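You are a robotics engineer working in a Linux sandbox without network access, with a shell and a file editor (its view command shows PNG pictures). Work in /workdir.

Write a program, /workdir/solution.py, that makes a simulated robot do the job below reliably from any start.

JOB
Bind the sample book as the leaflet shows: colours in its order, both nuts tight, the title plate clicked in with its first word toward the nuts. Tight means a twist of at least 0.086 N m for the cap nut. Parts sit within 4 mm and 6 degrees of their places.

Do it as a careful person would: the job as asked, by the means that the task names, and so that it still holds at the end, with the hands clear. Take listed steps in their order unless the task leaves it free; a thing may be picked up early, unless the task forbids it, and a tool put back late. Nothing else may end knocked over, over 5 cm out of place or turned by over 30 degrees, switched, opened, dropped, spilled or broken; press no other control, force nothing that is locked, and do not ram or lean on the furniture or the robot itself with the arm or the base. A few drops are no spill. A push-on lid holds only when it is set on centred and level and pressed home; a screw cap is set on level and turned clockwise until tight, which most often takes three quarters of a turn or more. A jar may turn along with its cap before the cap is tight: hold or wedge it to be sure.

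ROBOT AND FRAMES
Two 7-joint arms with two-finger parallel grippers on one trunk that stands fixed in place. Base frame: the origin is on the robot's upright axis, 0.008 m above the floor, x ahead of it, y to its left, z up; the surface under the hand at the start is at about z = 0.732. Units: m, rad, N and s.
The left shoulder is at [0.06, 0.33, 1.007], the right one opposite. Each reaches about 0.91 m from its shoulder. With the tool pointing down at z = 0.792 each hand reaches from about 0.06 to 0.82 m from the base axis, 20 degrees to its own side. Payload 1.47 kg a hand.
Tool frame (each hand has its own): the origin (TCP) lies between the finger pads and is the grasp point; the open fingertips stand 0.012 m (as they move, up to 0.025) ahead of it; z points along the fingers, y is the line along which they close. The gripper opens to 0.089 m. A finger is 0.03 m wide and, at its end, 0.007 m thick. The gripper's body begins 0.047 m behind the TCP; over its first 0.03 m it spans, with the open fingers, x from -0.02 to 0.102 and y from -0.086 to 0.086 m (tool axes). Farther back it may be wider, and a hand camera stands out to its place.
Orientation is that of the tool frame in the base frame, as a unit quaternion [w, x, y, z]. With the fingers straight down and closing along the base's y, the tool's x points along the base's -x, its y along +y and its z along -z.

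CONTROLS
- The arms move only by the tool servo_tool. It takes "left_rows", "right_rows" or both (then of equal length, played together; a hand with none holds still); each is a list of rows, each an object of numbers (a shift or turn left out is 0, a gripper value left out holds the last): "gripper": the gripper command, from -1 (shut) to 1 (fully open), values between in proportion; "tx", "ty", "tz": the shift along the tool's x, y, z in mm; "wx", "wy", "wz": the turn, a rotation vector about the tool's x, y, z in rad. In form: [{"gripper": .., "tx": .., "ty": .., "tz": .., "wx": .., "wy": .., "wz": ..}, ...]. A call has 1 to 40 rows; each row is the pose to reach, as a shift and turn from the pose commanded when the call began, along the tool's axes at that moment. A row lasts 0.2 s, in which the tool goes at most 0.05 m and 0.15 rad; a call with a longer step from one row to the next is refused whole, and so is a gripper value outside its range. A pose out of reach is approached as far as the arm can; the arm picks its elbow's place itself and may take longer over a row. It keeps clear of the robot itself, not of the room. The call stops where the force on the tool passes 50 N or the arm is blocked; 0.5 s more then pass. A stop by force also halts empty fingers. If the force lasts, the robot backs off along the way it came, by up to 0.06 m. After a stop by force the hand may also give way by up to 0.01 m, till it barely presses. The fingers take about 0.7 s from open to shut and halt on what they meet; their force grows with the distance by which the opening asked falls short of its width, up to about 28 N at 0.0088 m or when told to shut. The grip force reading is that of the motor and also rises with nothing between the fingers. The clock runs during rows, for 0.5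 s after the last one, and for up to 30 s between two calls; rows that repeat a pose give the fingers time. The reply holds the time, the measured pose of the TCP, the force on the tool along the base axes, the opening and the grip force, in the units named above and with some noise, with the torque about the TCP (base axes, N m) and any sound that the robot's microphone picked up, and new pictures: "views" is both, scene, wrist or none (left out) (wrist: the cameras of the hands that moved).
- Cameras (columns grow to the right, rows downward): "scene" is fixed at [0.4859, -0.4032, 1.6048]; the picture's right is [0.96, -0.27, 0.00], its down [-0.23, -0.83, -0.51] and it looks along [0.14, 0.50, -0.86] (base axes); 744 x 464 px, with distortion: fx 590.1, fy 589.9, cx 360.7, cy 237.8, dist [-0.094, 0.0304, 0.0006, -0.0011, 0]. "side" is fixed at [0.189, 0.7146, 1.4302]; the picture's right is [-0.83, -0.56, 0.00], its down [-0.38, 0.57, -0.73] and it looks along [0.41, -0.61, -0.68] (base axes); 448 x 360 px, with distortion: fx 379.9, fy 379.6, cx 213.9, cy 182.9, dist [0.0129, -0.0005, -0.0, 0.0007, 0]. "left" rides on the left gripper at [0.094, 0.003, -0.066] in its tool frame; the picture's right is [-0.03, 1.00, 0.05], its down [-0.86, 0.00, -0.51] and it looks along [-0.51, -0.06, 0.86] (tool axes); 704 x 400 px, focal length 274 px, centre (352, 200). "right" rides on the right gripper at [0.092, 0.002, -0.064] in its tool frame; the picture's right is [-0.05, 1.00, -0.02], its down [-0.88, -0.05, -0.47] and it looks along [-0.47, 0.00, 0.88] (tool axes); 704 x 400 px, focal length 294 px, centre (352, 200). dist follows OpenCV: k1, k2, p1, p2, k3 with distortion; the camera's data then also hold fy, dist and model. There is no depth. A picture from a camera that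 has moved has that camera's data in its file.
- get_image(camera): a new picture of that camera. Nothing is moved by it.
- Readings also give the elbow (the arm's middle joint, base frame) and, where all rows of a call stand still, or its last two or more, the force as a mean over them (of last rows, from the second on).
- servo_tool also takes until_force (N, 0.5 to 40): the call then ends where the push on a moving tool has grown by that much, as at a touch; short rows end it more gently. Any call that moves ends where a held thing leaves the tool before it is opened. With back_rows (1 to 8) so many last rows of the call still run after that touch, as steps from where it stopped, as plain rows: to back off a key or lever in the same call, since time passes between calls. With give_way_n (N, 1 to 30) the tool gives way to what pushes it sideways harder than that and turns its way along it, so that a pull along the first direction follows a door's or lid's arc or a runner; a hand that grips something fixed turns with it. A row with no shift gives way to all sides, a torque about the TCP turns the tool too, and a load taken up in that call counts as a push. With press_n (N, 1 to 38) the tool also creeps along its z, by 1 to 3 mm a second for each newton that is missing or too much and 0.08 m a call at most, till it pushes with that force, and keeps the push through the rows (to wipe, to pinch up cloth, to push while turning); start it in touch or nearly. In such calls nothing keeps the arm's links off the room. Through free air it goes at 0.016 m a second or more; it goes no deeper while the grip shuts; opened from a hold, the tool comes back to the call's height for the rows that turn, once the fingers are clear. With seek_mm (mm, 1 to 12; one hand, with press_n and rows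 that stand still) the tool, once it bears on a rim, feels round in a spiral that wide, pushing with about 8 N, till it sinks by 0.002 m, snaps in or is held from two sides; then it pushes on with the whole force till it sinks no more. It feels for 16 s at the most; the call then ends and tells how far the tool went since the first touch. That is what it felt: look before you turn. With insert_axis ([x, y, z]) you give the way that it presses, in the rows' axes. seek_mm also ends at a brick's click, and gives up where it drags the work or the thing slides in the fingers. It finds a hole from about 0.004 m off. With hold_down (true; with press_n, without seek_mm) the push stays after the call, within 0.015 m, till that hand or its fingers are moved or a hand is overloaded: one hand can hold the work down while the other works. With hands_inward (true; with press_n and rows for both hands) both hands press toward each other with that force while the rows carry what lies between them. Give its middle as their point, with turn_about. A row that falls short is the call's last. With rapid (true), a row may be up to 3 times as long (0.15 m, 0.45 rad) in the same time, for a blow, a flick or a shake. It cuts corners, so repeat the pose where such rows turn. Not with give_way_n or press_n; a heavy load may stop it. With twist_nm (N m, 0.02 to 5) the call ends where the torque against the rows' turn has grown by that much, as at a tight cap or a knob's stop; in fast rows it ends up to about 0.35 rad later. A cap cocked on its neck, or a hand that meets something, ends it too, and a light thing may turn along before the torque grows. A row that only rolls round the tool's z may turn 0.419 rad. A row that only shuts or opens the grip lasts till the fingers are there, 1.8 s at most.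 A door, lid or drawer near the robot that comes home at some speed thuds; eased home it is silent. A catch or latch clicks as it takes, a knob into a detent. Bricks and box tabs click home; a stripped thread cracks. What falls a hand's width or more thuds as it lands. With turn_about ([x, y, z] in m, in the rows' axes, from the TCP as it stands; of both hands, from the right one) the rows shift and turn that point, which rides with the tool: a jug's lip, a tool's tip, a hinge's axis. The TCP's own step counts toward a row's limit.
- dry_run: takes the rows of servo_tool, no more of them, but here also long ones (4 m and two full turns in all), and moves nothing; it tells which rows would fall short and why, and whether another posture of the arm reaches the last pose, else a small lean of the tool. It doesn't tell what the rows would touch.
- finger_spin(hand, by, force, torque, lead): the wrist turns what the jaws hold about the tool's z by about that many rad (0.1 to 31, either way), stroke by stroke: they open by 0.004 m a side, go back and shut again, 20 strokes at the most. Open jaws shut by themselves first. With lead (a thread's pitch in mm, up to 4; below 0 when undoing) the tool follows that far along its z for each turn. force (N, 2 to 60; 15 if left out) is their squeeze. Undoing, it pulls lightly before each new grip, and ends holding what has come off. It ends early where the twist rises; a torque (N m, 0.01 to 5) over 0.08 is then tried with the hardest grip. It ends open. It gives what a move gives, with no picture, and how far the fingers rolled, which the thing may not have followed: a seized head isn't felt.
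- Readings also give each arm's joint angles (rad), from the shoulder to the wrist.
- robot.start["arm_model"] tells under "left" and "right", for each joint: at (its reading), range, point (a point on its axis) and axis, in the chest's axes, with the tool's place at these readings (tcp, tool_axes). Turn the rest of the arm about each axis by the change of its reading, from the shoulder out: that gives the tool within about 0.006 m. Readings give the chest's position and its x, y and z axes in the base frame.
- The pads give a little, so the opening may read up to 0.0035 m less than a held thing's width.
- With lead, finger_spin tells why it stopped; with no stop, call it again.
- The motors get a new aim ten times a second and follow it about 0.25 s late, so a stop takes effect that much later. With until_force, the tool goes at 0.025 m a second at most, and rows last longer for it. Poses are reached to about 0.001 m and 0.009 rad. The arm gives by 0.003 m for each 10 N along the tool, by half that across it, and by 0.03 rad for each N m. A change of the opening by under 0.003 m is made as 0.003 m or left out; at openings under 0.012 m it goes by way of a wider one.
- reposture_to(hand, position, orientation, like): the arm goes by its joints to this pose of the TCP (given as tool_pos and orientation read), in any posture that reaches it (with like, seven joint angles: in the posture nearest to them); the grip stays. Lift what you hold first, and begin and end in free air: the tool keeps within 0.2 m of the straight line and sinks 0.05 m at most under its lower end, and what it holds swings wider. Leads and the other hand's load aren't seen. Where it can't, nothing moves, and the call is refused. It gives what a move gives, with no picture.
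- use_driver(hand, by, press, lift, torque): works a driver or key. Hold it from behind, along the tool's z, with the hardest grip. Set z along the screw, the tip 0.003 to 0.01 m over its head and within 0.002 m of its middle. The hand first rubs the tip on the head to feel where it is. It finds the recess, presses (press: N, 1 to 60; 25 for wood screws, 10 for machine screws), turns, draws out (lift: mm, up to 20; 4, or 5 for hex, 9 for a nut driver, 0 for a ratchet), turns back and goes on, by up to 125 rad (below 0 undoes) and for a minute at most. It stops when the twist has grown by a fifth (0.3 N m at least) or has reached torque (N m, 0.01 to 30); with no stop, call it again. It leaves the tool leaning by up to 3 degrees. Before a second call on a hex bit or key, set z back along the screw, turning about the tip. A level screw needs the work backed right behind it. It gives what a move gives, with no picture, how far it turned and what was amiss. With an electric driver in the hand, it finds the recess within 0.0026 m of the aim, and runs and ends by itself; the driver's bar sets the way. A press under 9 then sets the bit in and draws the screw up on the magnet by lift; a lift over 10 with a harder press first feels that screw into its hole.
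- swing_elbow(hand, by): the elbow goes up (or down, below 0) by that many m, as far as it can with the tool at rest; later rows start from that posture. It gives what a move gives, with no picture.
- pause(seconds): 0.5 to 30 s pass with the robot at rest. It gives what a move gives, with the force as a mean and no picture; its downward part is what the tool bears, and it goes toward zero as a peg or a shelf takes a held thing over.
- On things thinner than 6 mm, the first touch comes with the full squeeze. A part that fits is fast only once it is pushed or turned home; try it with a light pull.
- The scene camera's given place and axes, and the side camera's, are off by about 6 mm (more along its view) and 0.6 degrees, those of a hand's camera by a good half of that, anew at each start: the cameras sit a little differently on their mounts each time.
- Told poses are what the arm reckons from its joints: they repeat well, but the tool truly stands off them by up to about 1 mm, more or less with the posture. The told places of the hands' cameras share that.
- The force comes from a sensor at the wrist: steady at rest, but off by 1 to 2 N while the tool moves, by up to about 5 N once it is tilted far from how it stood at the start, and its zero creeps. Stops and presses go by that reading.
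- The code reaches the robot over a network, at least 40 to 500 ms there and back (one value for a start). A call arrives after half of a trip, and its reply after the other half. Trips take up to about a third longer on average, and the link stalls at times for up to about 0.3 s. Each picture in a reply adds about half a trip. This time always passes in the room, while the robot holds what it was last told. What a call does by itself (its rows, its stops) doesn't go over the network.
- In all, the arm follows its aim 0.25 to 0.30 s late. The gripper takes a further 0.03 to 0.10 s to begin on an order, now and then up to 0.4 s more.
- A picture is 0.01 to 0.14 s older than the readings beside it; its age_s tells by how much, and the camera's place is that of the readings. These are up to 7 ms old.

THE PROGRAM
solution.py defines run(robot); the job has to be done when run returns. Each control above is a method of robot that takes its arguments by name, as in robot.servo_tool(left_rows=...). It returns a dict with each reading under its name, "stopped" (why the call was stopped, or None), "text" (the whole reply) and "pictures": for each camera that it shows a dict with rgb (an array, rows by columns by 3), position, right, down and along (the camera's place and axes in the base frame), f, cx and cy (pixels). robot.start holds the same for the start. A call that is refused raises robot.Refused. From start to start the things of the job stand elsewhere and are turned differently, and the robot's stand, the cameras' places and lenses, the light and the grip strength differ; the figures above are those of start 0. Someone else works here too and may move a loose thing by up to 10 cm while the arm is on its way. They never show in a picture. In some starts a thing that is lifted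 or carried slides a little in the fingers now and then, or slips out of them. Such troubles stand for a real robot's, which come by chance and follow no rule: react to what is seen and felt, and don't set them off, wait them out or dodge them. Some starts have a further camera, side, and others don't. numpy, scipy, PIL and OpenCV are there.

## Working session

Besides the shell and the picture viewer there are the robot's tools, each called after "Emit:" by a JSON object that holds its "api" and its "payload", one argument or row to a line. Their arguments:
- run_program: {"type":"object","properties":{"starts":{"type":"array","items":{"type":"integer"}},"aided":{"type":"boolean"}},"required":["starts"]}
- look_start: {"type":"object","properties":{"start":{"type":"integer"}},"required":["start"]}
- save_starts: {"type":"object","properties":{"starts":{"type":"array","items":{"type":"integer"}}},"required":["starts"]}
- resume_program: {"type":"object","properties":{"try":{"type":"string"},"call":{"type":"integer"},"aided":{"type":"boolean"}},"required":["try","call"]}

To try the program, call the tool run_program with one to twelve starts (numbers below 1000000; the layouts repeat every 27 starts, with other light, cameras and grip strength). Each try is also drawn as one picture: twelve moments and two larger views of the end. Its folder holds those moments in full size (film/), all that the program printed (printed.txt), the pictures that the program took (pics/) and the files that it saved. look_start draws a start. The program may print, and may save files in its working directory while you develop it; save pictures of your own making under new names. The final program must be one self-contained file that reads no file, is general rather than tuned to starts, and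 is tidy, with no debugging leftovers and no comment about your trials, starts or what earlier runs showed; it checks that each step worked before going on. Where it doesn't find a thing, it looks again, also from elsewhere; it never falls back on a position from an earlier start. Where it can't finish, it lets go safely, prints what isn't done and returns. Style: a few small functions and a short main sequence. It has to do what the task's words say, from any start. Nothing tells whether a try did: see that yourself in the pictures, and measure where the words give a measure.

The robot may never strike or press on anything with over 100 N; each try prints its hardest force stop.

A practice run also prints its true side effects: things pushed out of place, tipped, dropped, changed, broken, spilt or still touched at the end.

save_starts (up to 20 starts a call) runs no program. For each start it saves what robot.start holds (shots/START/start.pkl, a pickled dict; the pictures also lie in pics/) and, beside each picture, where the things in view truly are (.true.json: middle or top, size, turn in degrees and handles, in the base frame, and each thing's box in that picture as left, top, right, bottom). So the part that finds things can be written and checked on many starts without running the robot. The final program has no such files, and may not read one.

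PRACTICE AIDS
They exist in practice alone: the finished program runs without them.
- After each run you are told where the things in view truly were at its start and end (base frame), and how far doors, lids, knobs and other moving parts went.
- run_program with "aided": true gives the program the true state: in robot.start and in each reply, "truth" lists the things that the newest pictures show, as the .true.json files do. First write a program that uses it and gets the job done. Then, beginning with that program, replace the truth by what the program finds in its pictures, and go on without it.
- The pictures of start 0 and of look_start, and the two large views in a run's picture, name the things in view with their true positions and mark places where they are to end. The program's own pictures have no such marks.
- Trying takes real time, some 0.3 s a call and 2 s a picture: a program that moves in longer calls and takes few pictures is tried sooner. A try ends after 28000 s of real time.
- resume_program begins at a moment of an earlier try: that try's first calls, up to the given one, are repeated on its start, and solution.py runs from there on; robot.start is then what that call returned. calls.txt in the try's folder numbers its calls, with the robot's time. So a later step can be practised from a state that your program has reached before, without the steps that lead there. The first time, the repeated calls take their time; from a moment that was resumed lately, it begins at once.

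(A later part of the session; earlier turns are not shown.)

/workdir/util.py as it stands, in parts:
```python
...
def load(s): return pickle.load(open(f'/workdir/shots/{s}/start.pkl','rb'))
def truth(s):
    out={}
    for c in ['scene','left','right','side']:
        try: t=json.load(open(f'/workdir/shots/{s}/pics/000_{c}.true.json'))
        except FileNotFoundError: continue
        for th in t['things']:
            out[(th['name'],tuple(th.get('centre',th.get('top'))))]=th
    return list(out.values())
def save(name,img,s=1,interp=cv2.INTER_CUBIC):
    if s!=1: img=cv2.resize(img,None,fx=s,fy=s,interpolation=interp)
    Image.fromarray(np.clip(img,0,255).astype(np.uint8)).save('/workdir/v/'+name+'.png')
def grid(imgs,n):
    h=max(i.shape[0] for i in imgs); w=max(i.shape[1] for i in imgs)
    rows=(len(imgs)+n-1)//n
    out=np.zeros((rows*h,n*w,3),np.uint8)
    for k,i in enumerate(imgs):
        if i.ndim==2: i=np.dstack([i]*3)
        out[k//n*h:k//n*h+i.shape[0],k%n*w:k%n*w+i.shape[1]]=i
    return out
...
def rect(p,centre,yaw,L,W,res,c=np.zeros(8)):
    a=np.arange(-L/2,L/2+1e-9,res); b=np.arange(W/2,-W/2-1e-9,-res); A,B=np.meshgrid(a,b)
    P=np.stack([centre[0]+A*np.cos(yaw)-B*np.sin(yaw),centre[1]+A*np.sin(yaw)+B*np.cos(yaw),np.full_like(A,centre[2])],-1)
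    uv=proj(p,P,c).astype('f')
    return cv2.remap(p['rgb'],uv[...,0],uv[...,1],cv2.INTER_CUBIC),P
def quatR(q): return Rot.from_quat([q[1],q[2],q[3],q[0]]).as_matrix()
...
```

Emit:
{"api": "run_program", "payload": {
  "starts": [25,11,17],
  "aided": true
}}

```text
start 25: the program crashed; ended at 73 s after 42 calls; force stops 0; side effects: none; picture: runs/007_start25/film.png
truly, at the start (base frame, m): back cover middle [0.672, 0.038, 0.769], turned 166.0 degrees; green sample leaf middle [0.723, 0.264, 0.764], turned 68.0 degrees; spacer middle [0.675, -0.072, 0.761], turned -76.0 degrees; red sample leaf middle [0.852, 0.385, 0.764], turned -94.0 degrees; spacer middle [0.666, -0.127, 0.761], turned 86.0 degrees; blue sample leaf middle [0.689, 0.429, 0.764], turned -89.0 degrees; spacer middle [0.73, -0.247, 0.761], turned -108.0 degrees; yellow sample leaf middle [0.572, 0.309, 0.764], turned 68.0 degrees; spacer middle [0.751, -0.082, 0.761], turned -91.0 degrees; purple sample leaf middle [0.776, 0.406, 0.764], turned 84.0 degrees; spacer middle [0.744, -0.19, 0.761], turned 104.0 degrees; orange sample leaf middle [0.649, 0.284, 0.764], turned 71.0 degrees; spacer middle [0.743, -0.141, 0.761], turned 83.0 degrees; black sample leaf middle [0.798, 0.235, 0.764], turned 81.0 degrees; spacer middle [0.662, -0.176, 0.761], turned -131.0 degrees; front cover middle [0.62, 0.454, 0.764], turned 89.0 degrees
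truly, at the end (base frame, m): back cover middle [0.672, 0.038, 0.769], turned 166.0 degrees; green sample leaf middle [0.642, 0.257, 0.764], turned 61.0 degrees; spacer middle [0.635, -0.093, 0.761], turned -75.0 degrees; red sample leaf middle [0.787, 0.36, 0.764], turned -101.0 degrees; spacer middle [0.609, -0.15, 0.759], turned 82.0 degrees; blue sample leaf middle [0.631, 0.425, 0.764], turned -97.0 degrees; spacer middle [0.695, -0.267, 0.761], turned -107.0 degrees; yellow sample leaf middle [0.498, 0.32, 0.764], turned 61.0 degrees; spacer middle [0.712, -0.101, 0.761], turned -89.0 degrees; purple sample leaf middle [0.715, 0.391, 0.764], turned 77.0 degrees; spacer middle [0.707, -0.21, 0.761], turned 105.0 degrees; orange sample leaf middle [0.57, 0.286, 0.764], turned 64.0 degrees; spacer middle [0.705, -0.161, 0.761], turned 84.0 degrees; black sample leaf middle [0.713, 0.218, 0.764], turned 74.0 degrees; spacer middle [0.625, -0.197, 0.761], turned -129.0 degrees; front cover middle [0.566, 0.458, 0.764], turned 82.0 degrees
3.2 [-0.1, -0.1, 0.1] 0.0636 0.2 [0.339, 0.778, -0.023, 1.442, 0.019, 0.92, -1.192]
 right [ 0.666 -0.127  0.761] [ 0.5 -0.3 10. ] [0. 0. 8.] stopped in row 11  66.1 [0.4, 0.1, 0.7] 0.0636 0.0 [0.339, 0.806, -0.023, 1.442, 0.019, 0.894, -1.182]
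drag right [ 0.666 -0.127  0.761] [-40.6 -17.3  10.1] [-7.  4.  5.]  72.0 [3.1, 0.2, 21.3] 0.0615 0.0 [0.33, 0.661, -0.016, 1.7, 0.014, 0.773, -1.187]
, 1.0]] [-0.09, -0.34, -0.17]
 right [ 0.6254 -0.1443  0.8311] [ -8.7  -1.9 -21.2] [ 5. -9. -3.] stopped in row 3 ( 73.3 [-0.3, 0.2, 0.0] 0.0636 0.0 [0.33, 0.574, -0.012, 1.714, 0.0, 0.86, -1.183]
Traceback (most recent call last):
  File "solution.py", line 30, in run
    try: main(Bot(robot))
         ~~~~^^^^^^^^^^^^
  File "solution.py", line 61, in main
    t=sp[0]; drag('right',t,np.radians(t['yaw'])%np.pi-np.pi,[-0.05,-0.02],0.064)
             ~~~~^^^^^^^^^^^^^^^^^^^^^^^^^^^^^^^^^^^^^^^^^^^^^^^^^^^^^^^^^^^^^^^^
  File "solution.py", line 55, in drag
    b.move(h,b.pose(h)[0]+[0,0,0.06],R,hold=3); b.pic(h,'near')
    ~~~~~~^^^^^^^^^^^^^^^^^^^^^^^^^^^^^^^^^^^^
  File "solution.py", line 20, in move
    if 'until_force' not in kw and (s.last['stopped'] or np.linalg.norm(s.pose(h)[0]-p)>tol): raise RuntimeError(s.last['text'])
                                                                                              ^^^^^^^^^^^^^^^^^^^^^^^^^^^^^^^^^^
RuntimeError: time_s: 73.3
left_tool_pos: [0.5001, 0.35, 0.9197]
left_orientation: [0.001, 0.707, -0.707, -0.001]
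left_force: [0.0, -0.2, -0.2]
left_wrist_torque: [0.02, 0.0, -0.01]
left_width: 0.0639
left_finger_force: 0.1
left_joint angles: [0.052, -0.04, -0.096, 2.229, -0.003, 0.955, -1.613]
left_elbow: [0.1011, 0.3331, 1.3021]
right_tool_pos: [0.6167, -0.1462, 0.8099]
right_orientation: [0.001, 0.73, 0.683, -0.005]
right_force: [-0.3, 0.2, 0.0]
right_wrist_torque: [-0.03, -0.04, 0.01]
right_width: 0.0636
right_finger_force: 0.0
right_joint angles: [0.33, 0.574, -0.012, 1.714, 0.0, 0.86, -1.183]
right_elbow: [0.253, -0.2651, 1.2238]
right joints allow a turn about the tool's z of: [4.712, -2.443]
chest position: [0.0001, -0.0, 1.007]
chest axes: [[1.0, 0.0, 0.0], [0.0, 1.0, 0.0], [0.0, 0.0, 1.0]]
stopped in row 3 (right hand): the held thing left the tool; the commanded pose is now the measured one

start 11: the program crashed; ended at 77 s after 42 calls; force stops 0; side effects: none; picture: runs/007_start11/film.png
truly, at the start (base frame, m): back cover middle [0.64, 0.037, 0.773], turned -103.0 degrees; green sample leaf middle [0.873, 0.335, 0.768], turned -121.0 degrees; spacer middle [0.651, -0.13, 0.766], turned 111.0 degrees; red sample leaf middle [0.651, 0.41, 0.768], turned -127.0 degrees; spacer middle [0.652, -0.177, 0.766], turned -74.0 degrees; blue sample leaf middle [0.799, 0.362, 0.768], turned 55.0 degrees; spacer middle [0.663, -0.229, 0.766], turned 88.0 degrees; yellow sample leaf middle [0.67, 0.233, 0.768], turned -102.0 degrees; spacer middle [0.661, -0.276, 0.766], turned -89.0 degrees; purple sample leaf middle [0.593, 0.26, 0.768], turned 74.0 degrees; spacer middle [0.731, -0.125, 0.766], turned -66.0 degrees; orange sample leaf middle [0.818, 0.178, 0.768], turned 81.0 degrees; spacer middle [0.742, -0.278, 0.766], turned 77.0 degrees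; black sample leaf middle [0.721, 0.383, 0.768], turned 47.0 degrees; spacer middle [0.739, -0.223, 0.766], turned -109.0 degrees; front cover middle [0.739, 0.209, 0.768], turned -102.0 degrees
truly, at the end (base frame, m): back cover middle [0.64, 0.037, 0.773], turned -103.0 degrees; green sample leaf middle [0.812, 0.32, 0.768], turned -125.0 degrees; spacer middle [0.616, -0.146, 0.766], turned 112.0 degrees; red sample leaf middle [0.598, 0.41, 0.768], turned -130.0 degrees; spacer middle [0.601, -0.195, 0.764], turned -75.0 degrees; blue sample leaf middle [0.743, 0.352, 0.768], turned 51.0 degrees; spacer middle [0.628, -0.245, 0.766], turned 88.0 degrees; yellow sample leaf middle [0.593, 0.234, 0.768], turned -103.0 degrees; spacer middle [0.627, -0.292, 0.766], turned -88.0 degrees; purple sample leaf middle [0.528, 0.264, 0.768], turned 71.0 degrees; spacer middle [0.696, -0.14, 0.766], turned -66.0 degrees; orange sample leaf middle [0.745, 0.166, 0.768], turned 77.0 degrees; spacer middle [0.707, -0.293, 0.766], turned 77.0 degrees; black sample leaf middle [0.666, 0.378, 0.768], turned 43.0 degrees; spacer middle [0.704, -0.238, 0.766], turned -108.0 degrees; front cover middle [0.672, 0.202, 0.768], turned -107.0 degrees
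-0.3] 0.0645 0.0 [0.026, 0.698, 0.281, 1.595, -0.23, 0.881, -1.456]
 right [ 0.652 -0.177  0.766] [ 0.7  0.2 10.1] [-0.  3.  3.] stopped in row 11  70.4 [-0.2, 0.0, 0.2] 0.0645 0.0 [0.031, 0.73, 0.274, 1.593, -0.241, 0.853, -1.449]
drag right [ 0.652 -0.177  0.766] [-41.5 -17.2   9.7] [-20.   0.  -5.]  75.9 [2.6, 1.3, 21.5] 0.0631 13.6 [-0.021, 0.588, 0.29, 1.845, -0.241, 0.723, -1.456]
, 1.0]] [-0.09, 0.4, 0.0]
 right [ 0.6105 -0.1942  0.8357] [ -6.8  -2.7 -17.2] [13.  0.  5.] stopped in row 3 ( 77.1 [-0.1, 0.1, -0.1] 0.0645 0.1 [-0.04, 0.506, 0.314, 1.829, -0.201, 0.85, -1.473]
Traceback (most recent call last):
  File "solution.py", line 30, in run
    try: main(Bot(robot))
         ~~~~^^^^^^^^^^^^
  File "solution.py", line 61, in main
    t=sp[0]; drag('right',t,np.radians(t['yaw'])%np.pi-np.pi,[-0.05,-0.02],0.064)
             ~~~~^^^^^^^^^^^^^^^^^^^^^^^^^^^^^^^^^^^^^^^^^^^^^^^^^^^^^^^^^^^^^^^^
  File "solution.py", line 55, in drag
    b.move(h,b.pose(h)[0]+[0,0,0.06],R,hold=3); b.pic(h,'near')
    ~~~~~~^^^^^^^^^^^^^^^^^^^^^^^^^^^^^^^^^^^^
  File "solution.py", line 20, in move
    if 'until_force' not in kw and (s.last['stopped'] or np.linalg.norm(s.pose(h)[0]-p)>tol): raise RuntimeError(s.last['text'])
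                                                                                              ^^^^^^^^^^^^^^^^^^^^^^^^^^^^^^^^^^
RuntimeError: time_s: 77.1
left_tool_pos: [0.5008, 0.35, 0.9204]
left_orientation: [0.002, 0.708, -0.706, -0.002]
left_force: [0.0, 0.0, 0.2]
left_wrist_torque: [0.0, 0.0, 0.01]
left_width: 0.0645
left_finger_force: 0.1
left_joint angles: [0.051, -0.035, -0.096, 2.218, -0.005, 0.963, -1.609]
left_elbow: [0.1021, 0.333, 1.3019]
right_tool_pos: [0.6037, -0.1969, 0.8185]
right_orientation: [-0.004, 0.604, 0.797, -0.005]
right_force: [-0.1, 0.1, -0.1]
right_wrist_torque: [-0.02, -0.01, 0.0]
right_width: 0.0645
right_finger_force: 0.1
right_joint angles: [-0.04, 0.506, 0.314, 1.829, -0.201, 0.85, -1.473]
right_elbow: [0.2461, -0.3211, 1.2391]
right joints allow a turn about the tool's z of: [5.236, -2.094]
chest position: [-0.0002, 0.0001, 1.0071]
chest axes: [[1.0, 0.0, 0.0], [0.0, 1.0, 0.0], [0.0, 0.0, 1.0]]
stopped in row 3 (right hand): the held thing left the tool; the commanded pose is now the measured one

start 17: the program crashed; ended at 82 s after 42 calls; force stops 0; side effects: none; picture: runs/007_start17/film.png
truly, at the start (base frame, m): back cover middle [0.662, 0.057, 0.759], turned -3.0 degrees; green sample leaf middle [0.834, 0.423, 0.753], turned 88.0 degrees; spacer middle [0.751, -0.239, 0.752], turned 84.0 degrees; red sample leaf middle [0.651, 0.275, 0.753], turned 83.0 degrees; spacer middle [0.681, -0.117, 0.752], turned 114.0 degrees; blue sample leaf middle [0.815, 0.26, 0.753], turned 87.0 degrees; spacer middle [0.673, -0.176, 0.752], turned 55.0 degrees; yellow sample leaf middle [0.59, 0.445, 0.753], turned 85.0 degrees; spacer middle [0.662, -0.227, 0.752], turned 57.0 degrees; purple sample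 leaf middle [0.576, 0.289, 0.753], turned -109.0 degrees; spacer middle [0.771, -0.084, 0.752], turned -84.0 degrees; orange sample leaf middle [0.752, 0.425, 0.753], turned -88.0 degrees; spacer middle [0.763, -0.131, 0.752], turned 97.0 degrees; black sample leaf middle [0.675, 0.436, 0.753], turned -95.0 degrees; spacer middle [0.755, -0.187, 0.752], turned -112.0 degrees; front cover middle [0.732, 0.271, 0.753], turned -87.0 degrees
truly, at the end (base frame, m): back cover middle [0.662, 0.057, 0.759], turned -3.0 degrees; green sample leaf middle [0.758, 0.419, 0.753], turned 88.0 degrees; spacer middle [0.705, -0.265, 0.752], turned 83.0 degrees; red sample leaf middle [0.573, 0.274, 0.753], turned 82.0 degrees; spacer middle [0.637, -0.142, 0.752], turned 113.0 degrees; blue sample leaf middle [0.737, 0.256, 0.753], turned 87.0 degrees; spacer middle [0.622, -0.198, 0.752], turned 55.0 degrees; yellow sample leaf middle [0.515, 0.444, 0.753], turned 85.0 degrees; spacer middle [0.617, -0.251, 0.752], turned 56.0 degrees; purple sample leaf middle [0.499, 0.289, 0.753], turned -110.0 degrees; spacer middle [0.728, -0.11, 0.752], turned -85.0 degrees; orange sample leaf middle [0.677, 0.422, 0.753], turned -89.0 degrees; spacer middle [0.719, -0.157, 0.752], turned 97.0 degrees; black sample leaf middle [0.6, 0.434, 0.753], turned -96.0 degrees; spacer middle [0.71, -0.213, 0.752], turned -113.0 degrees; front cover middle [0.655, 0.268, 0.753], turned -87.0 degrees
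 0.1 [0.342, 0.771, -0.124, 1.489, 0.105, 0.885, -0.766]
 right [ 0.673 -0.176  0.752] [ 0.6 -0.2  9.9] [ 2.  1. -2.] stopped in row 11  74.1 [-0.2, 0.0, 1.1] 0.0645 0.1 [0.332, 0.803, -0.112, 1.484, 0.11, 0.862, -0.78]
drag right [ 0.673 -0.176  0.752] [-42.5 -16.5   9.9] [-17.  11.  -5.]  80.7 [1.4, 2.9, 19.5] 0.0611 3.7 [0.339, 0.654, -0.115, 1.754, 0.096, 0.721, -0.789]
 0.0002, 1.0]] [-0.18, 0.02, 0.0]
 right [ 0.6305 -0.1925  0.8219] [ -6.4  -3.9 -16.5] [ 16. -10.   1.] stopped in row 3 ( 82.1 [0.0, -0.1, 0.5] 0.0639 0.0 [0.328, 0.571, -0.113, 1.737, 0.089, 0.855, -0.785]
Traceback (most recent call last):
  File "solution.py", line 30, in run
    try: main(Bot(robot))
         ~~~~^^^^^^^^^^^^
  File "solution.py", line 61, in main
    t=sp[0]; drag('right',t,np.radians(t['yaw'])%np.pi-np.pi,[-0.05,-0.02],0.064)
             ~~~~^^^^^^^^^^^^^^^^^^^^^^^^^^^^^^^^^^^^^^^^^^^^^^^^^^^^^^^^^^^^^^^^
  File "solution.py", line 55, in drag
    b.move(h,b.pose(h)[0]+[0,0,0.06],R,hold=3); b.pic(h,'near')
    ~~~~~~^^^^^^^^^^^^^^^^^^^^^^^^^^^^^^^^^^^^
  File "solution.py", line 20, in move
    if 'until_force' not in kw and (s.last['stopped'] or np.linalg.norm(s.pose(h)[0]-p)>tol): raise RuntimeError(s.last['text'])
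                                                                                              ^^^^^^^^^^^^^^^^^^^^^^^^^^^^^^^^^^
RuntimeError: time_s: 82.1
left_tool_pos: [0.4998, 0.3495, 0.9192]
left_orientation: [-0.001, 0.709, -0.705, 0.001]
left_force: [-0.2, -0.4, 0.1]
left_wrist_torque: [0.07, -0.03, 0.0]
left_width: 0.0639
left_finger_force: 0.2
left_joint angles: [0.063, -0.042, -0.106, 2.232, -0.005, 0.949, -1.606]
left_elbow: [0.1001, 0.333, 1.3021]
right_tool_pos: [0.6241, -0.1964, 0.8054]
right_orientation: [-0.005, 0.887, 0.461, -0.008]
right_force: [0.0, -0.1, 0.5]
right_wrist_torque: [0.02, -0.01, 0.0]
right_width: 0.0639
right_finger_force: 0.0
right_joint angles: [0.328, 0.571, -0.113, 1.737, 0.089, 0.855, -0.785]
right_elbow: [0.2528, -0.2698, 1.2251]
right joints allow a turn about the tool's z of: [4.363, -2.793]
chest position: [0.0, -0.0001, 1.0072]
chest axes: [[1.0, 0.0, 0.0], [0.0, 1.0, 0.0], [0.0, 0.0, 1.0]]
stopped in row 3 (right hand): the held thing left the tool; the commanded pose is now the measured one
```

```bash
cd /workdir; for r in $(ls runs | tail -3); do grep -B1 -A3 ^drag runs/$r/printed.txt | cut -c1-200; done
```

```text
 left [0.67  0.233 0.768] [ 0.2 -0.6  8.5] [0. 0. 0.] stopped in row 12  45.2 [0.3, -0.1, 0.7] 0.0636 0.2 [0.171, 0.726, -0.016, 1.566, 0.016, 0.85, -1.632]
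drag left [0.67  0.233 0.768] [-70.3  -2.3   7.3] [41. -0.  6.]  50.1 [2.0, 0.3, 21.8] 0.0631 7.6 [0.182, 0.508, -0.002, 1.96, 0.003, 0.632, -1.607]
, 1.0]] [-0.1, -0.42, -0.02]
 left [0.5997 0.2307 0.8353] [ -7.6   1.3 -17.1] [-32.   5.  -4.]  51.9 [0.0, -0.3, 0.0] 0.0645 0.0 [0.176, 0.443, 0.005, 1.894, 0.003, 0.838, -1.599]
 left [0.5  0.35 0.92] [0.6 0.2 0.5] [-6.  0. -3.]  54.3 [0.1, -0.1, -0.1] 0.0645 0.0 [0.051, -0.035, -0.096, 2.22, -0.005, 0.963, -1.609]
--
 right [ 0.652 -0.177  0.766] [ 0.7  0.2 10.1] [-0.  3.  3.] stopped in row 11  70.4 [-0.2, 0.0, 0.2] 0.0645 0.0 [0.031, 0.73, 0.274, 1.593, -0.241, 0.853, -1.449]
drag right [ 0.652 -0.177  0.766] [-41.5 -17.2   9.7] [-20.   0.  -5.]  75.9 [2.6, 1.3, 21.5] 0.0631 13.6 [-0.021, 0.588, 0.29, 1.845, -0.241, 0.723, -1.456]
, 1.0]] [-0.09, 0.4, 0.0]
 right [ 0.6105 -0.1942  0.8357] [ -6.8  -2.7 -17.2] [13.  0.  5.] stopped in row 3 ( 77.1 [-0.1, 0.1, -0.1] 0.0645 0.1 [-0.04, 0.506, 0.314, 1.829, -0.201, 0.85, -1.473]
Traceback (most recent call last):
drag left [0.651 0.275 0.753] [-69.4  -1.5   7.6] [44. -1. -2.]  51.1 [4.6, -1.0, 18.5] 0.0632 6.8 [0.147, 0.478, -0.038, 2.066, 0.033, 0.553, -1.607]
, 1.0]] [-0.17, -0.53, -0.01]
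 left [0.5816 0.2735 0.8206] [ -8.1   1.5 -15.2] [-41.  -2.   1.]  53.0 [-0.2, -0.1, 0.0] 0.0639 0.0 [0.143, 0.403, -0.038, 2.0, 0.019, 0.782, -1.599]
 left [0.5  0.35 0.92] [ 0.  -0.5 -0.3] [ 3. -0. -6.]  55.6 [-0.2, -0.1, 0.2] 0.0639 0.1 [0.063, -0.042, -0.106, 2.232, -0.005, 0.949, -1.606]
--
 right [ 0.673 -0.176  0.752] [ 0.6 -0.2  9.9] [ 2.  1. -2.] stopped in row 11  74.1 [-0.2, 0.0, 1.1] 0.0645 0.1 [0.332, 0.803, -0.112, 1.484, 0.11, 0.862, -0.78]
drag right [ 0.673 -0.176  0.752] [-42.5 -16.5   9.9] [-17.  11.  -5.]  80.7 [1.4, 2.9, 19.5] 0.0611 3.7 [0.339, 0.654, -0.115, 1.754, 0.096, 0.721, -0.789]
 0.0002, 1.0]] [-0.18, 0.02, 0.0]
 right [ 0.6305 -0.1925  0.8219] [ -6.4  -3.9 -16.5] [ 16. -10.   1.] stopped in row 3 ( 82.1 [0.0, -0.1, 0.5] 0.0639 0.0 [0.328, 0.571, -0.113, 1.737, 0.089, 0.855, -0.785]
Traceback (most recent call last):
drag left [0.649 0.284 0.764] [-69.6  -1.3   7. ] [38. -2. -1.]  46.9 [6.5, -0.5, 17.8] 0.0627 6.8 [0.105, 0.449, -0.016, 2.073, 0.026, 0.581, -1.834]
, 1.0]] [-0.22, -0.48, -0.05]
 left [0.5794 0.2827 0.831 ] [ -8.2   0.5 -15. ] [-38.   2.   1.]  48.6 [0.0, -0.2, -0.2] 0.0639 0.1 [0.112, 0.372, -0.019, 2.012, 0.002, 0.796, -1.812]
 left [0.5  0.35 0.92] [-0.2  0.3 -0.2] [-1.  1. -3.]  50.8 [0.0, -0.1, 0.0] 0.0639 0.1 [0.052, -0.042, -0.098, 2.229, -0.003, 0.955, -1.613]
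--
 right [ 0.666 -0.127  0.761] [ 0.5 -0.3 10. ] [0. 0. 8.] stopped in row 11  66.1 [0.4, 0.1, 0.7] 0.0636 0.0 [0.339, 0.806, -0.023, 1.442, 0.019, 0.894, -1.182]
drag right [ 0.666 -0.127  0.761] [-40.6 -17.3  10.1] [-7.  4.  5.]  72.0 [3.1, 0.2, 21.3] 0.0615 0.0 [0.33, 0.661, -0.016, 1.7, 0.014, 0.773, -1.187]
, 1.0]] [-0.09, -0.34, -0.17]
 right [ 0.6254 -0.1443  0.8311] [ -8.7  -1.9 -21.2] [ 5. -9. -3.] stopped in row 3 ( 73.3 [-0.3, 0.2, 0.0] 0.0636 0.0 [0.33, 0.574, -0.012, 1.714, 0.0, 0.86, -1.183]
Traceback (most recent call last):
```

```bash
cd /workdir; python3 -c "
from util import *
im=[]
for s,ks in ((11,[0,1,2,3,4,6,10,11,12,13]),(17,[0,1,2,5,7,10,11,13]),(25,[0,2,8,11,12,13])):
    L=pickle.load(open(f'runs/007_start{s}/log.pkl','rb')); im+=[L[k][2]['rgb'] for k in ks]
save('a',grid(im,4),0.7)
ims=[]
for s in range(40):
    sp=np.mean([t['centre'] for t in truth(s) if t['name']=='spacer'],0)
    i=rect(load(s)['pictures']['right'],sp+[-0.14,0,0],np.pi/2,0.33,0.17,0.00085)[0]; cv2.putText(i,str(s),(5,20),0,0.7,(255,255,0),2); ims.append(i)
save('b',grid(ims,5))
"
```

```text
(no output)
```

View /workdir/v/a.png

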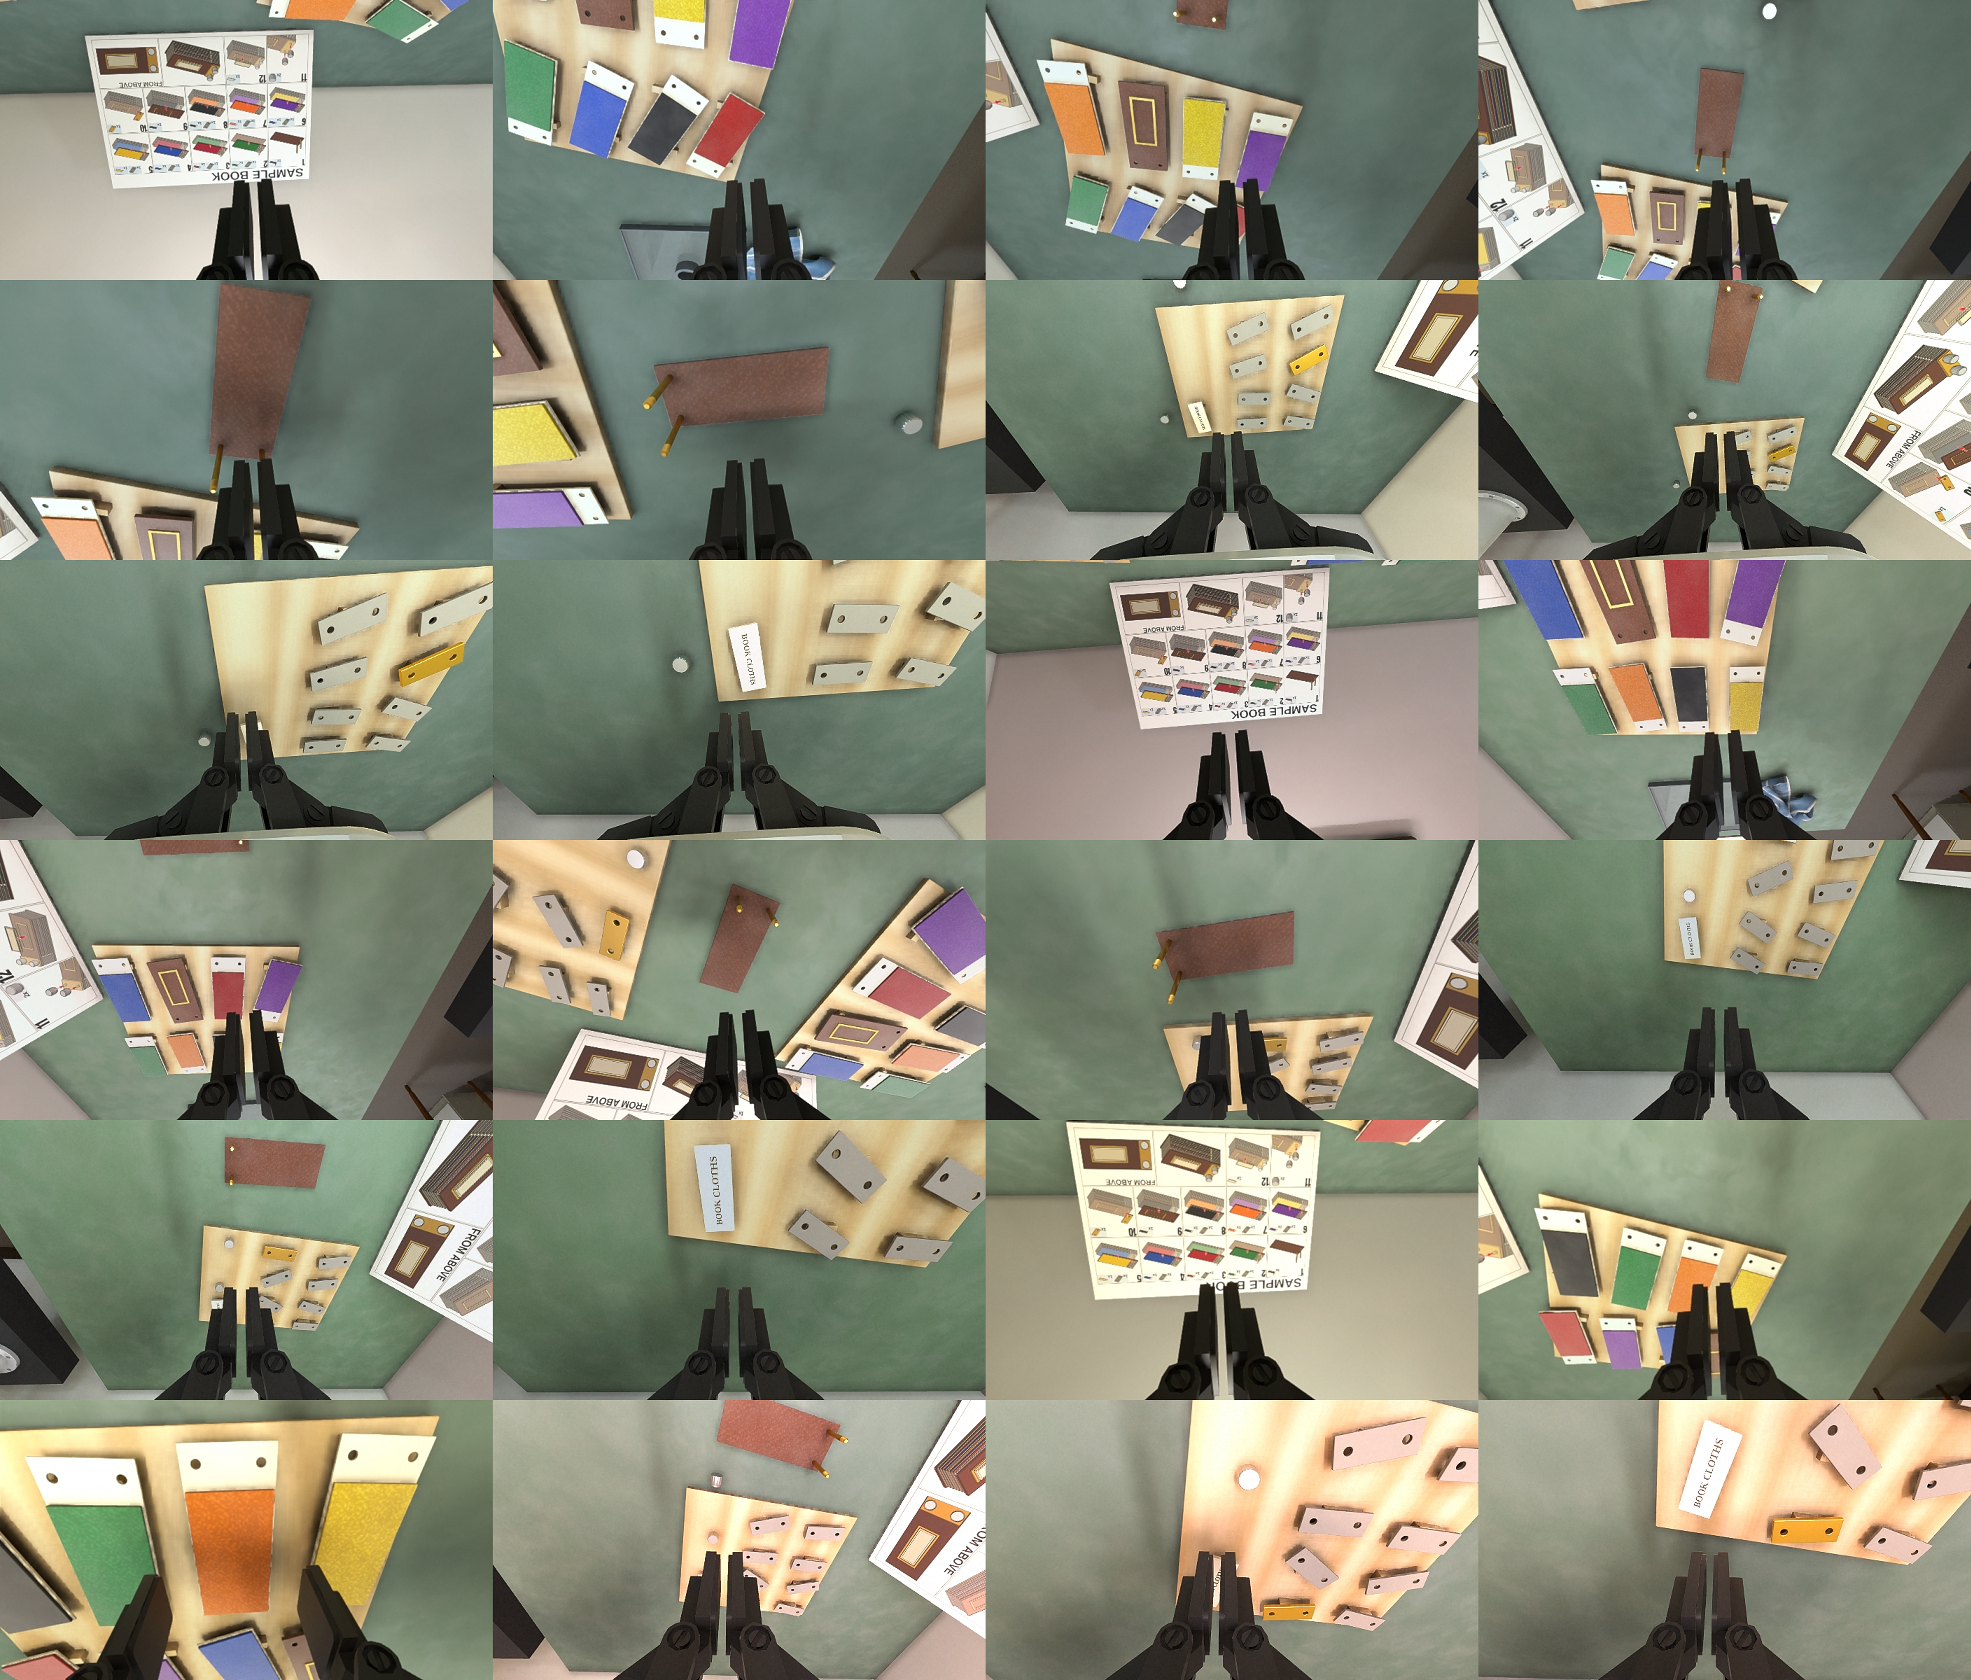

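View /workdir/v/b.png

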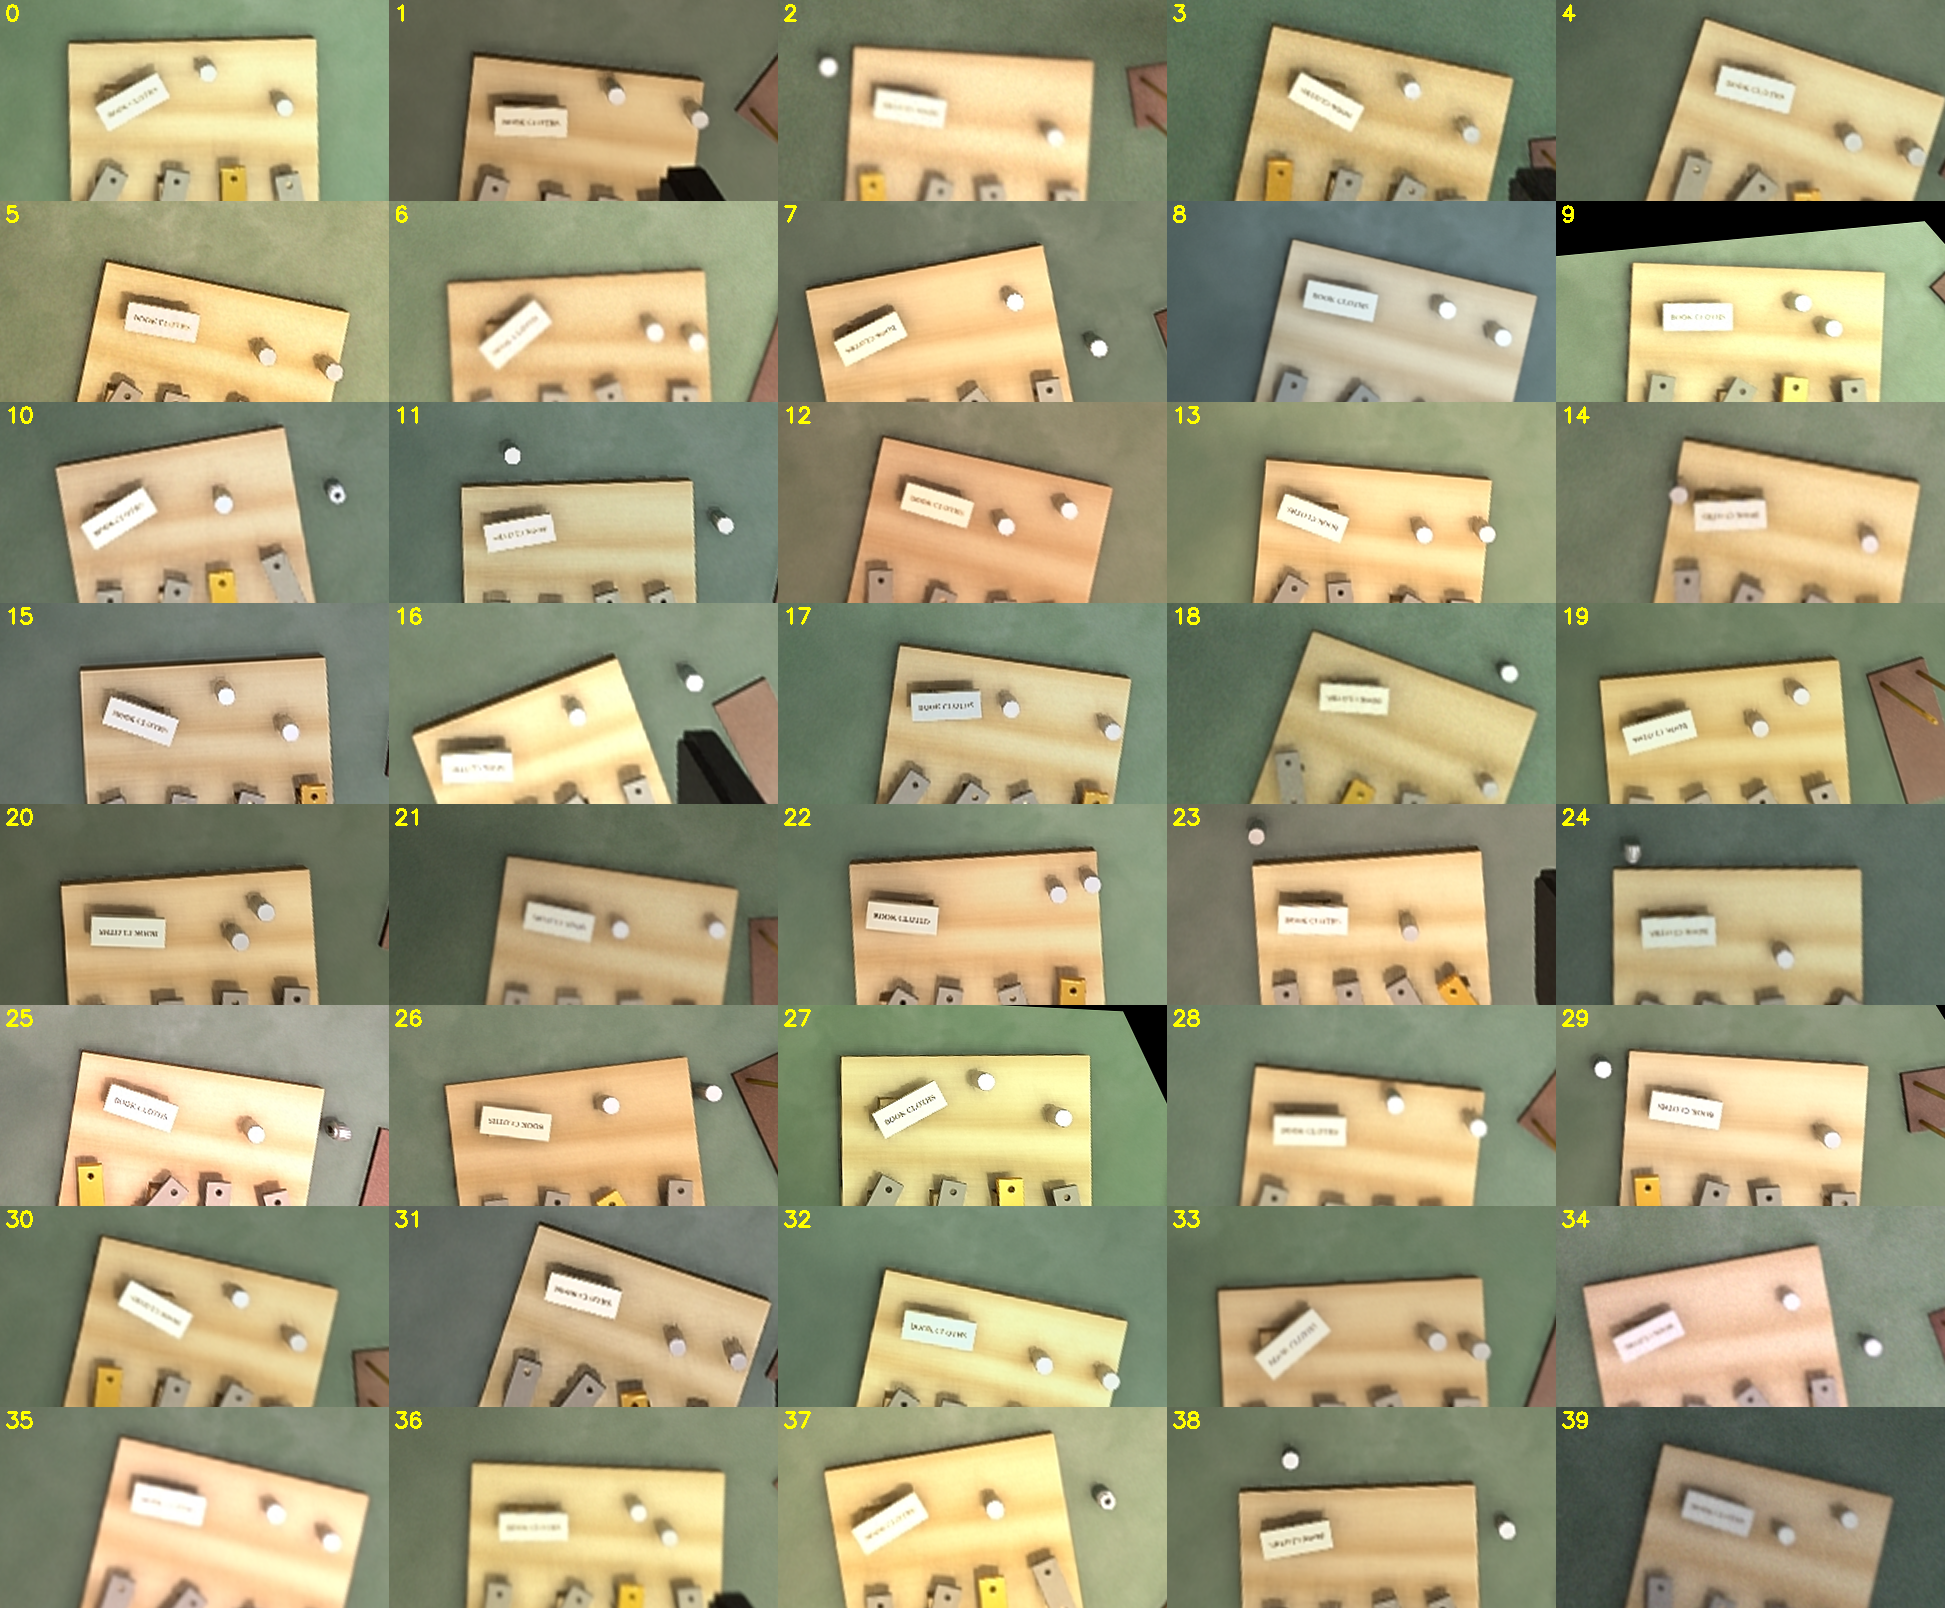

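```bash
cd /workdir; python3 -c "
from util import *
for s in range(40):
    L=load(s); o=''
    for h in ('left','right'):
        p=L['pictures'][h]; R=quatR(L[h+'_orientation']); a=R.T@p['along']; t=np.degrees(np.arctan2(-a[0],a[2])); hf=np.degrees(np.arctan(200/p['f']))
        o+=' %s tilt %.0f (%.0f..%.0f) side %.0f roll %.0f |'%(np.round(R.T@(p['position']-L[h+'_tool_pos'])*1000),t,t-hf,t+hf,np.degrees(a[1]),np.degrees((R.T@p['right'])[0]))
    print(s,o)
"
```

```text
0  [ 93.   3. -65.] tilt 31 (-5..67) side -3 roll -2 | [ 92.   3. -65.] tilt 28 (-6..62) side -0 roll -3 |
1  [ 91.   3. -65.] tilt 27 (-9..64) side 2 roll 3 | [ 88.   3. -68.] tilt 33 (2..65) side -0 roll 2 |
2  [ 89.   2. -62.] tilt 31 (-2..64) side -2 roll 3 | [ 87.  -1. -69.] tilt 27 (-7..61) side -2 roll -4 |
3  [ 88.   1. -67.] tilt 30 (-4..64) side -2 roll 0 | [ 85.  -3. -67.] tilt 33 (0..65) side -0 roll -1 |
4  [ 84.  -2. -63.] tilt 30 (-1..61) side -2 roll -2 | [ 88.   6. -65.] tilt 32 (-4..69) side 2 roll 0 |
5  [ 91.   3. -64.] tilt 36 (0..72) side -3 roll 2 | [ 87.  -1. -64.] tilt 29 (-4..61) side -2 roll 2 |
6  [ 94.  -2. -68.] tilt 30 (-1..62) side 3 roll -3 | [ 94.   1. -67.] tilt 35 (3..67) side -4 roll -3 |
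7  [ 91.   5. -65.] tilt 28 (-5..61) side -3 roll -6 | [ 89.   4. -70.] tilt 36 (2..70) side 4 roll 3 |
8  [ 93.  -3. -67.] tilt 33 (-4..70) side -3 roll 2 | [ 85.   0. -64.] tilt 29 (-4..61) side -3 roll -3 |
9  [ 92.   6. -63.] tilt 31 (-5..66) side -3 roll 3 | [ 95.  -4. -70.] tilt 35 (-1..71) side 3 roll 5 |
10  [ 85.  -2. -64.] tilt 33 (-1..66) side 2 roll 1 | [ 87.   2. -64.] tilt 33 (-3..69) side 3 roll 0 |
11  [ 87.   0. -63.] tilt 30 (-2..62) side -3 roll -5 | [ 90.   1. -67.] tilt 35 (-2..72) side 1 roll -2 |
12  [ 91.  -6. -63.] tilt 32 (-4..69) side -4 roll -3 | [ 91.  -4. -70.] tilt 34 (0..67) side 1 roll 5 |
13  [ 84.   6. -62.] tilt 32 (-3..66) side -4 roll 3 | [ 91.   4. -65.] tilt 31 (-4..66) side 2 roll -1 |
14  [ 90.   1. -63.] tilt 31 (-1..62) side -2 roll -2 | [ 89.   3. -67.] tilt 27 (-7..61) side 1 roll -2 |
15  [ 86.   1. -66.] tilt 29 (-6..64) side 4 roll 0 | [ 93.   6. -70.] tilt 29 (-1..60) side -2 roll 1 |
16  [ 90.   5. -66.] tilt 30 (-2..61) side -1 roll -3 | [ 87.  -2. -66.] tilt 34 (1..66) side 3 roll 1 |
17  [ 92.   3. -62.] tilt 34 (-0..68) side -1 roll -5 | [ 89.   3. -66.] tilt 33 (-2..68) side 2 roll 1 |
18  [ 85.   4. -64.] tilt 29 (-3..60) side 2 roll 4 | [ 90.  -0. -64.] tilt 27 (-9..64) side 1 roll 4 |
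19  [ 90.  -1. -64.] tilt 33 (-1..66) side 3 roll 1 | [ 93.   1. -66.] tilt 35 (1..70) side -0 roll -5 |
20  [ 91.   0. -62.] tilt 30 (-2..62) side 2 roll 3 | [ 93.  -3. -66.] tilt 36 (5..67) side -2 roll -2 |
21  [ 89.  -3. -65.] tilt 27 (-4..58) side -0 roll 5 | [ 85.   4. -67.] tilt 35 (3..68) side 4 roll 1 |
22  [ 90.   7. -64.] tilt 28 (-4..61) side -0 roll -3 | [ 96.   5. -70.] tilt 30 (-4..63) side 3 roll -3 |
23  [ 87.  -3. -67.] tilt 34 (-2..70) side -2 roll -3 | [ 85.  -1. -67.] tilt 29 (-6..63) side 2 roll -3 |
24  [ 92.   6. -68.] tilt 30 (-4..65) side -2 roll 2 | [ 91.   3. -69.] tilt 27 (-7..60) side 0 roll 5 |
25  [ 84.   1. -66.] tilt 32 (0..63) side 3 roll -1 | [ 87.   3. -66.] tilt 35 (3..67) side 2 roll 2 |
26  [ 85.   5. -63.] tilt 30 (-4..63) side -3 roll 2 | [ 93.   2. -70.] tilt 26 (-7..60) side 1 roll -4 |
27  [ 85.   6. -65.] tilt 27 (-6..59) side 1 roll -0 | [ 87.  -3. -69.] tilt 30 (-2..61) side -1 roll -3 |
28  [ 86.  -1. -68.] tilt 33 (-0..66) side 1 roll 2 | [ 87.  -2. -68.] tilt 32 (0..64) side -2 roll -2 |
29  [ 89.  -3. -66.] tilt 26 (-10..63) side -2 roll -5 | [ 87.  -3. -67.] tilt 34 (-0..68) side -3 roll -0 |
30  [ 92.  -3. -67.] tilt 34 (3..65) side 2 roll 2 | [ 85.   3. -66.] tilt 31 (-5..68) side 2 roll -3 |
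31  [ 89.   6. -65.] tilt 32 (1..64) side 1 roll 5 | [ 91.   2. -66.] tilt 32 (-3..67) side 0 roll 5 |
32  [ 89.   4. -69.] tilt 28 (-5..61) side -1 roll -3 | [ 93.   3. -69.] tilt 33 (-1..67) side 2 roll -3 |
33  [ 93.  -3. -68.] tilt 35 (1..69) side 3 roll 2 | [ 84.  -5. -64.] tilt 29 (-7..65) side 3 roll 3 |
34  [ 89.   1. -66.] tilt 32 (1..63) side 2 roll 1 | [ 95.   1. -69.] tilt 32 (-2..65) side 3 roll -3 |
35  [ 89.  -1. -67.] tilt 28 (-8..63) side -1 roll -5 | [ 92.  -2. -65.] tilt 30 (-7..67) side -2 roll -6 |
36  [ 91.   3. -63.] tilt 29 (-3..61) side -2 roll 2 | [ 91.   3. -67.] tilt 35 (2..68) side -0 roll 3 |
37  [ 85.   6. -65.] tilt 31 (-1..64) side 0 roll 3 | [ 95.  -0. -68.] tilt 35 (3..67) side 0 roll -3 |
38  [ 85.  -1. -67.] tilt 30 (-3..64) side 2 roll -2 | [ 86.   6. -63.] tilt 34 (-1..70) side 1 roll -2 |
39  [ 86.  -3. -64.] tilt 30 (-2..62) side -4 roll -1 | [ 88.  -4. -67.] tilt 29 (-6..63) side -3 roll -6 |
```

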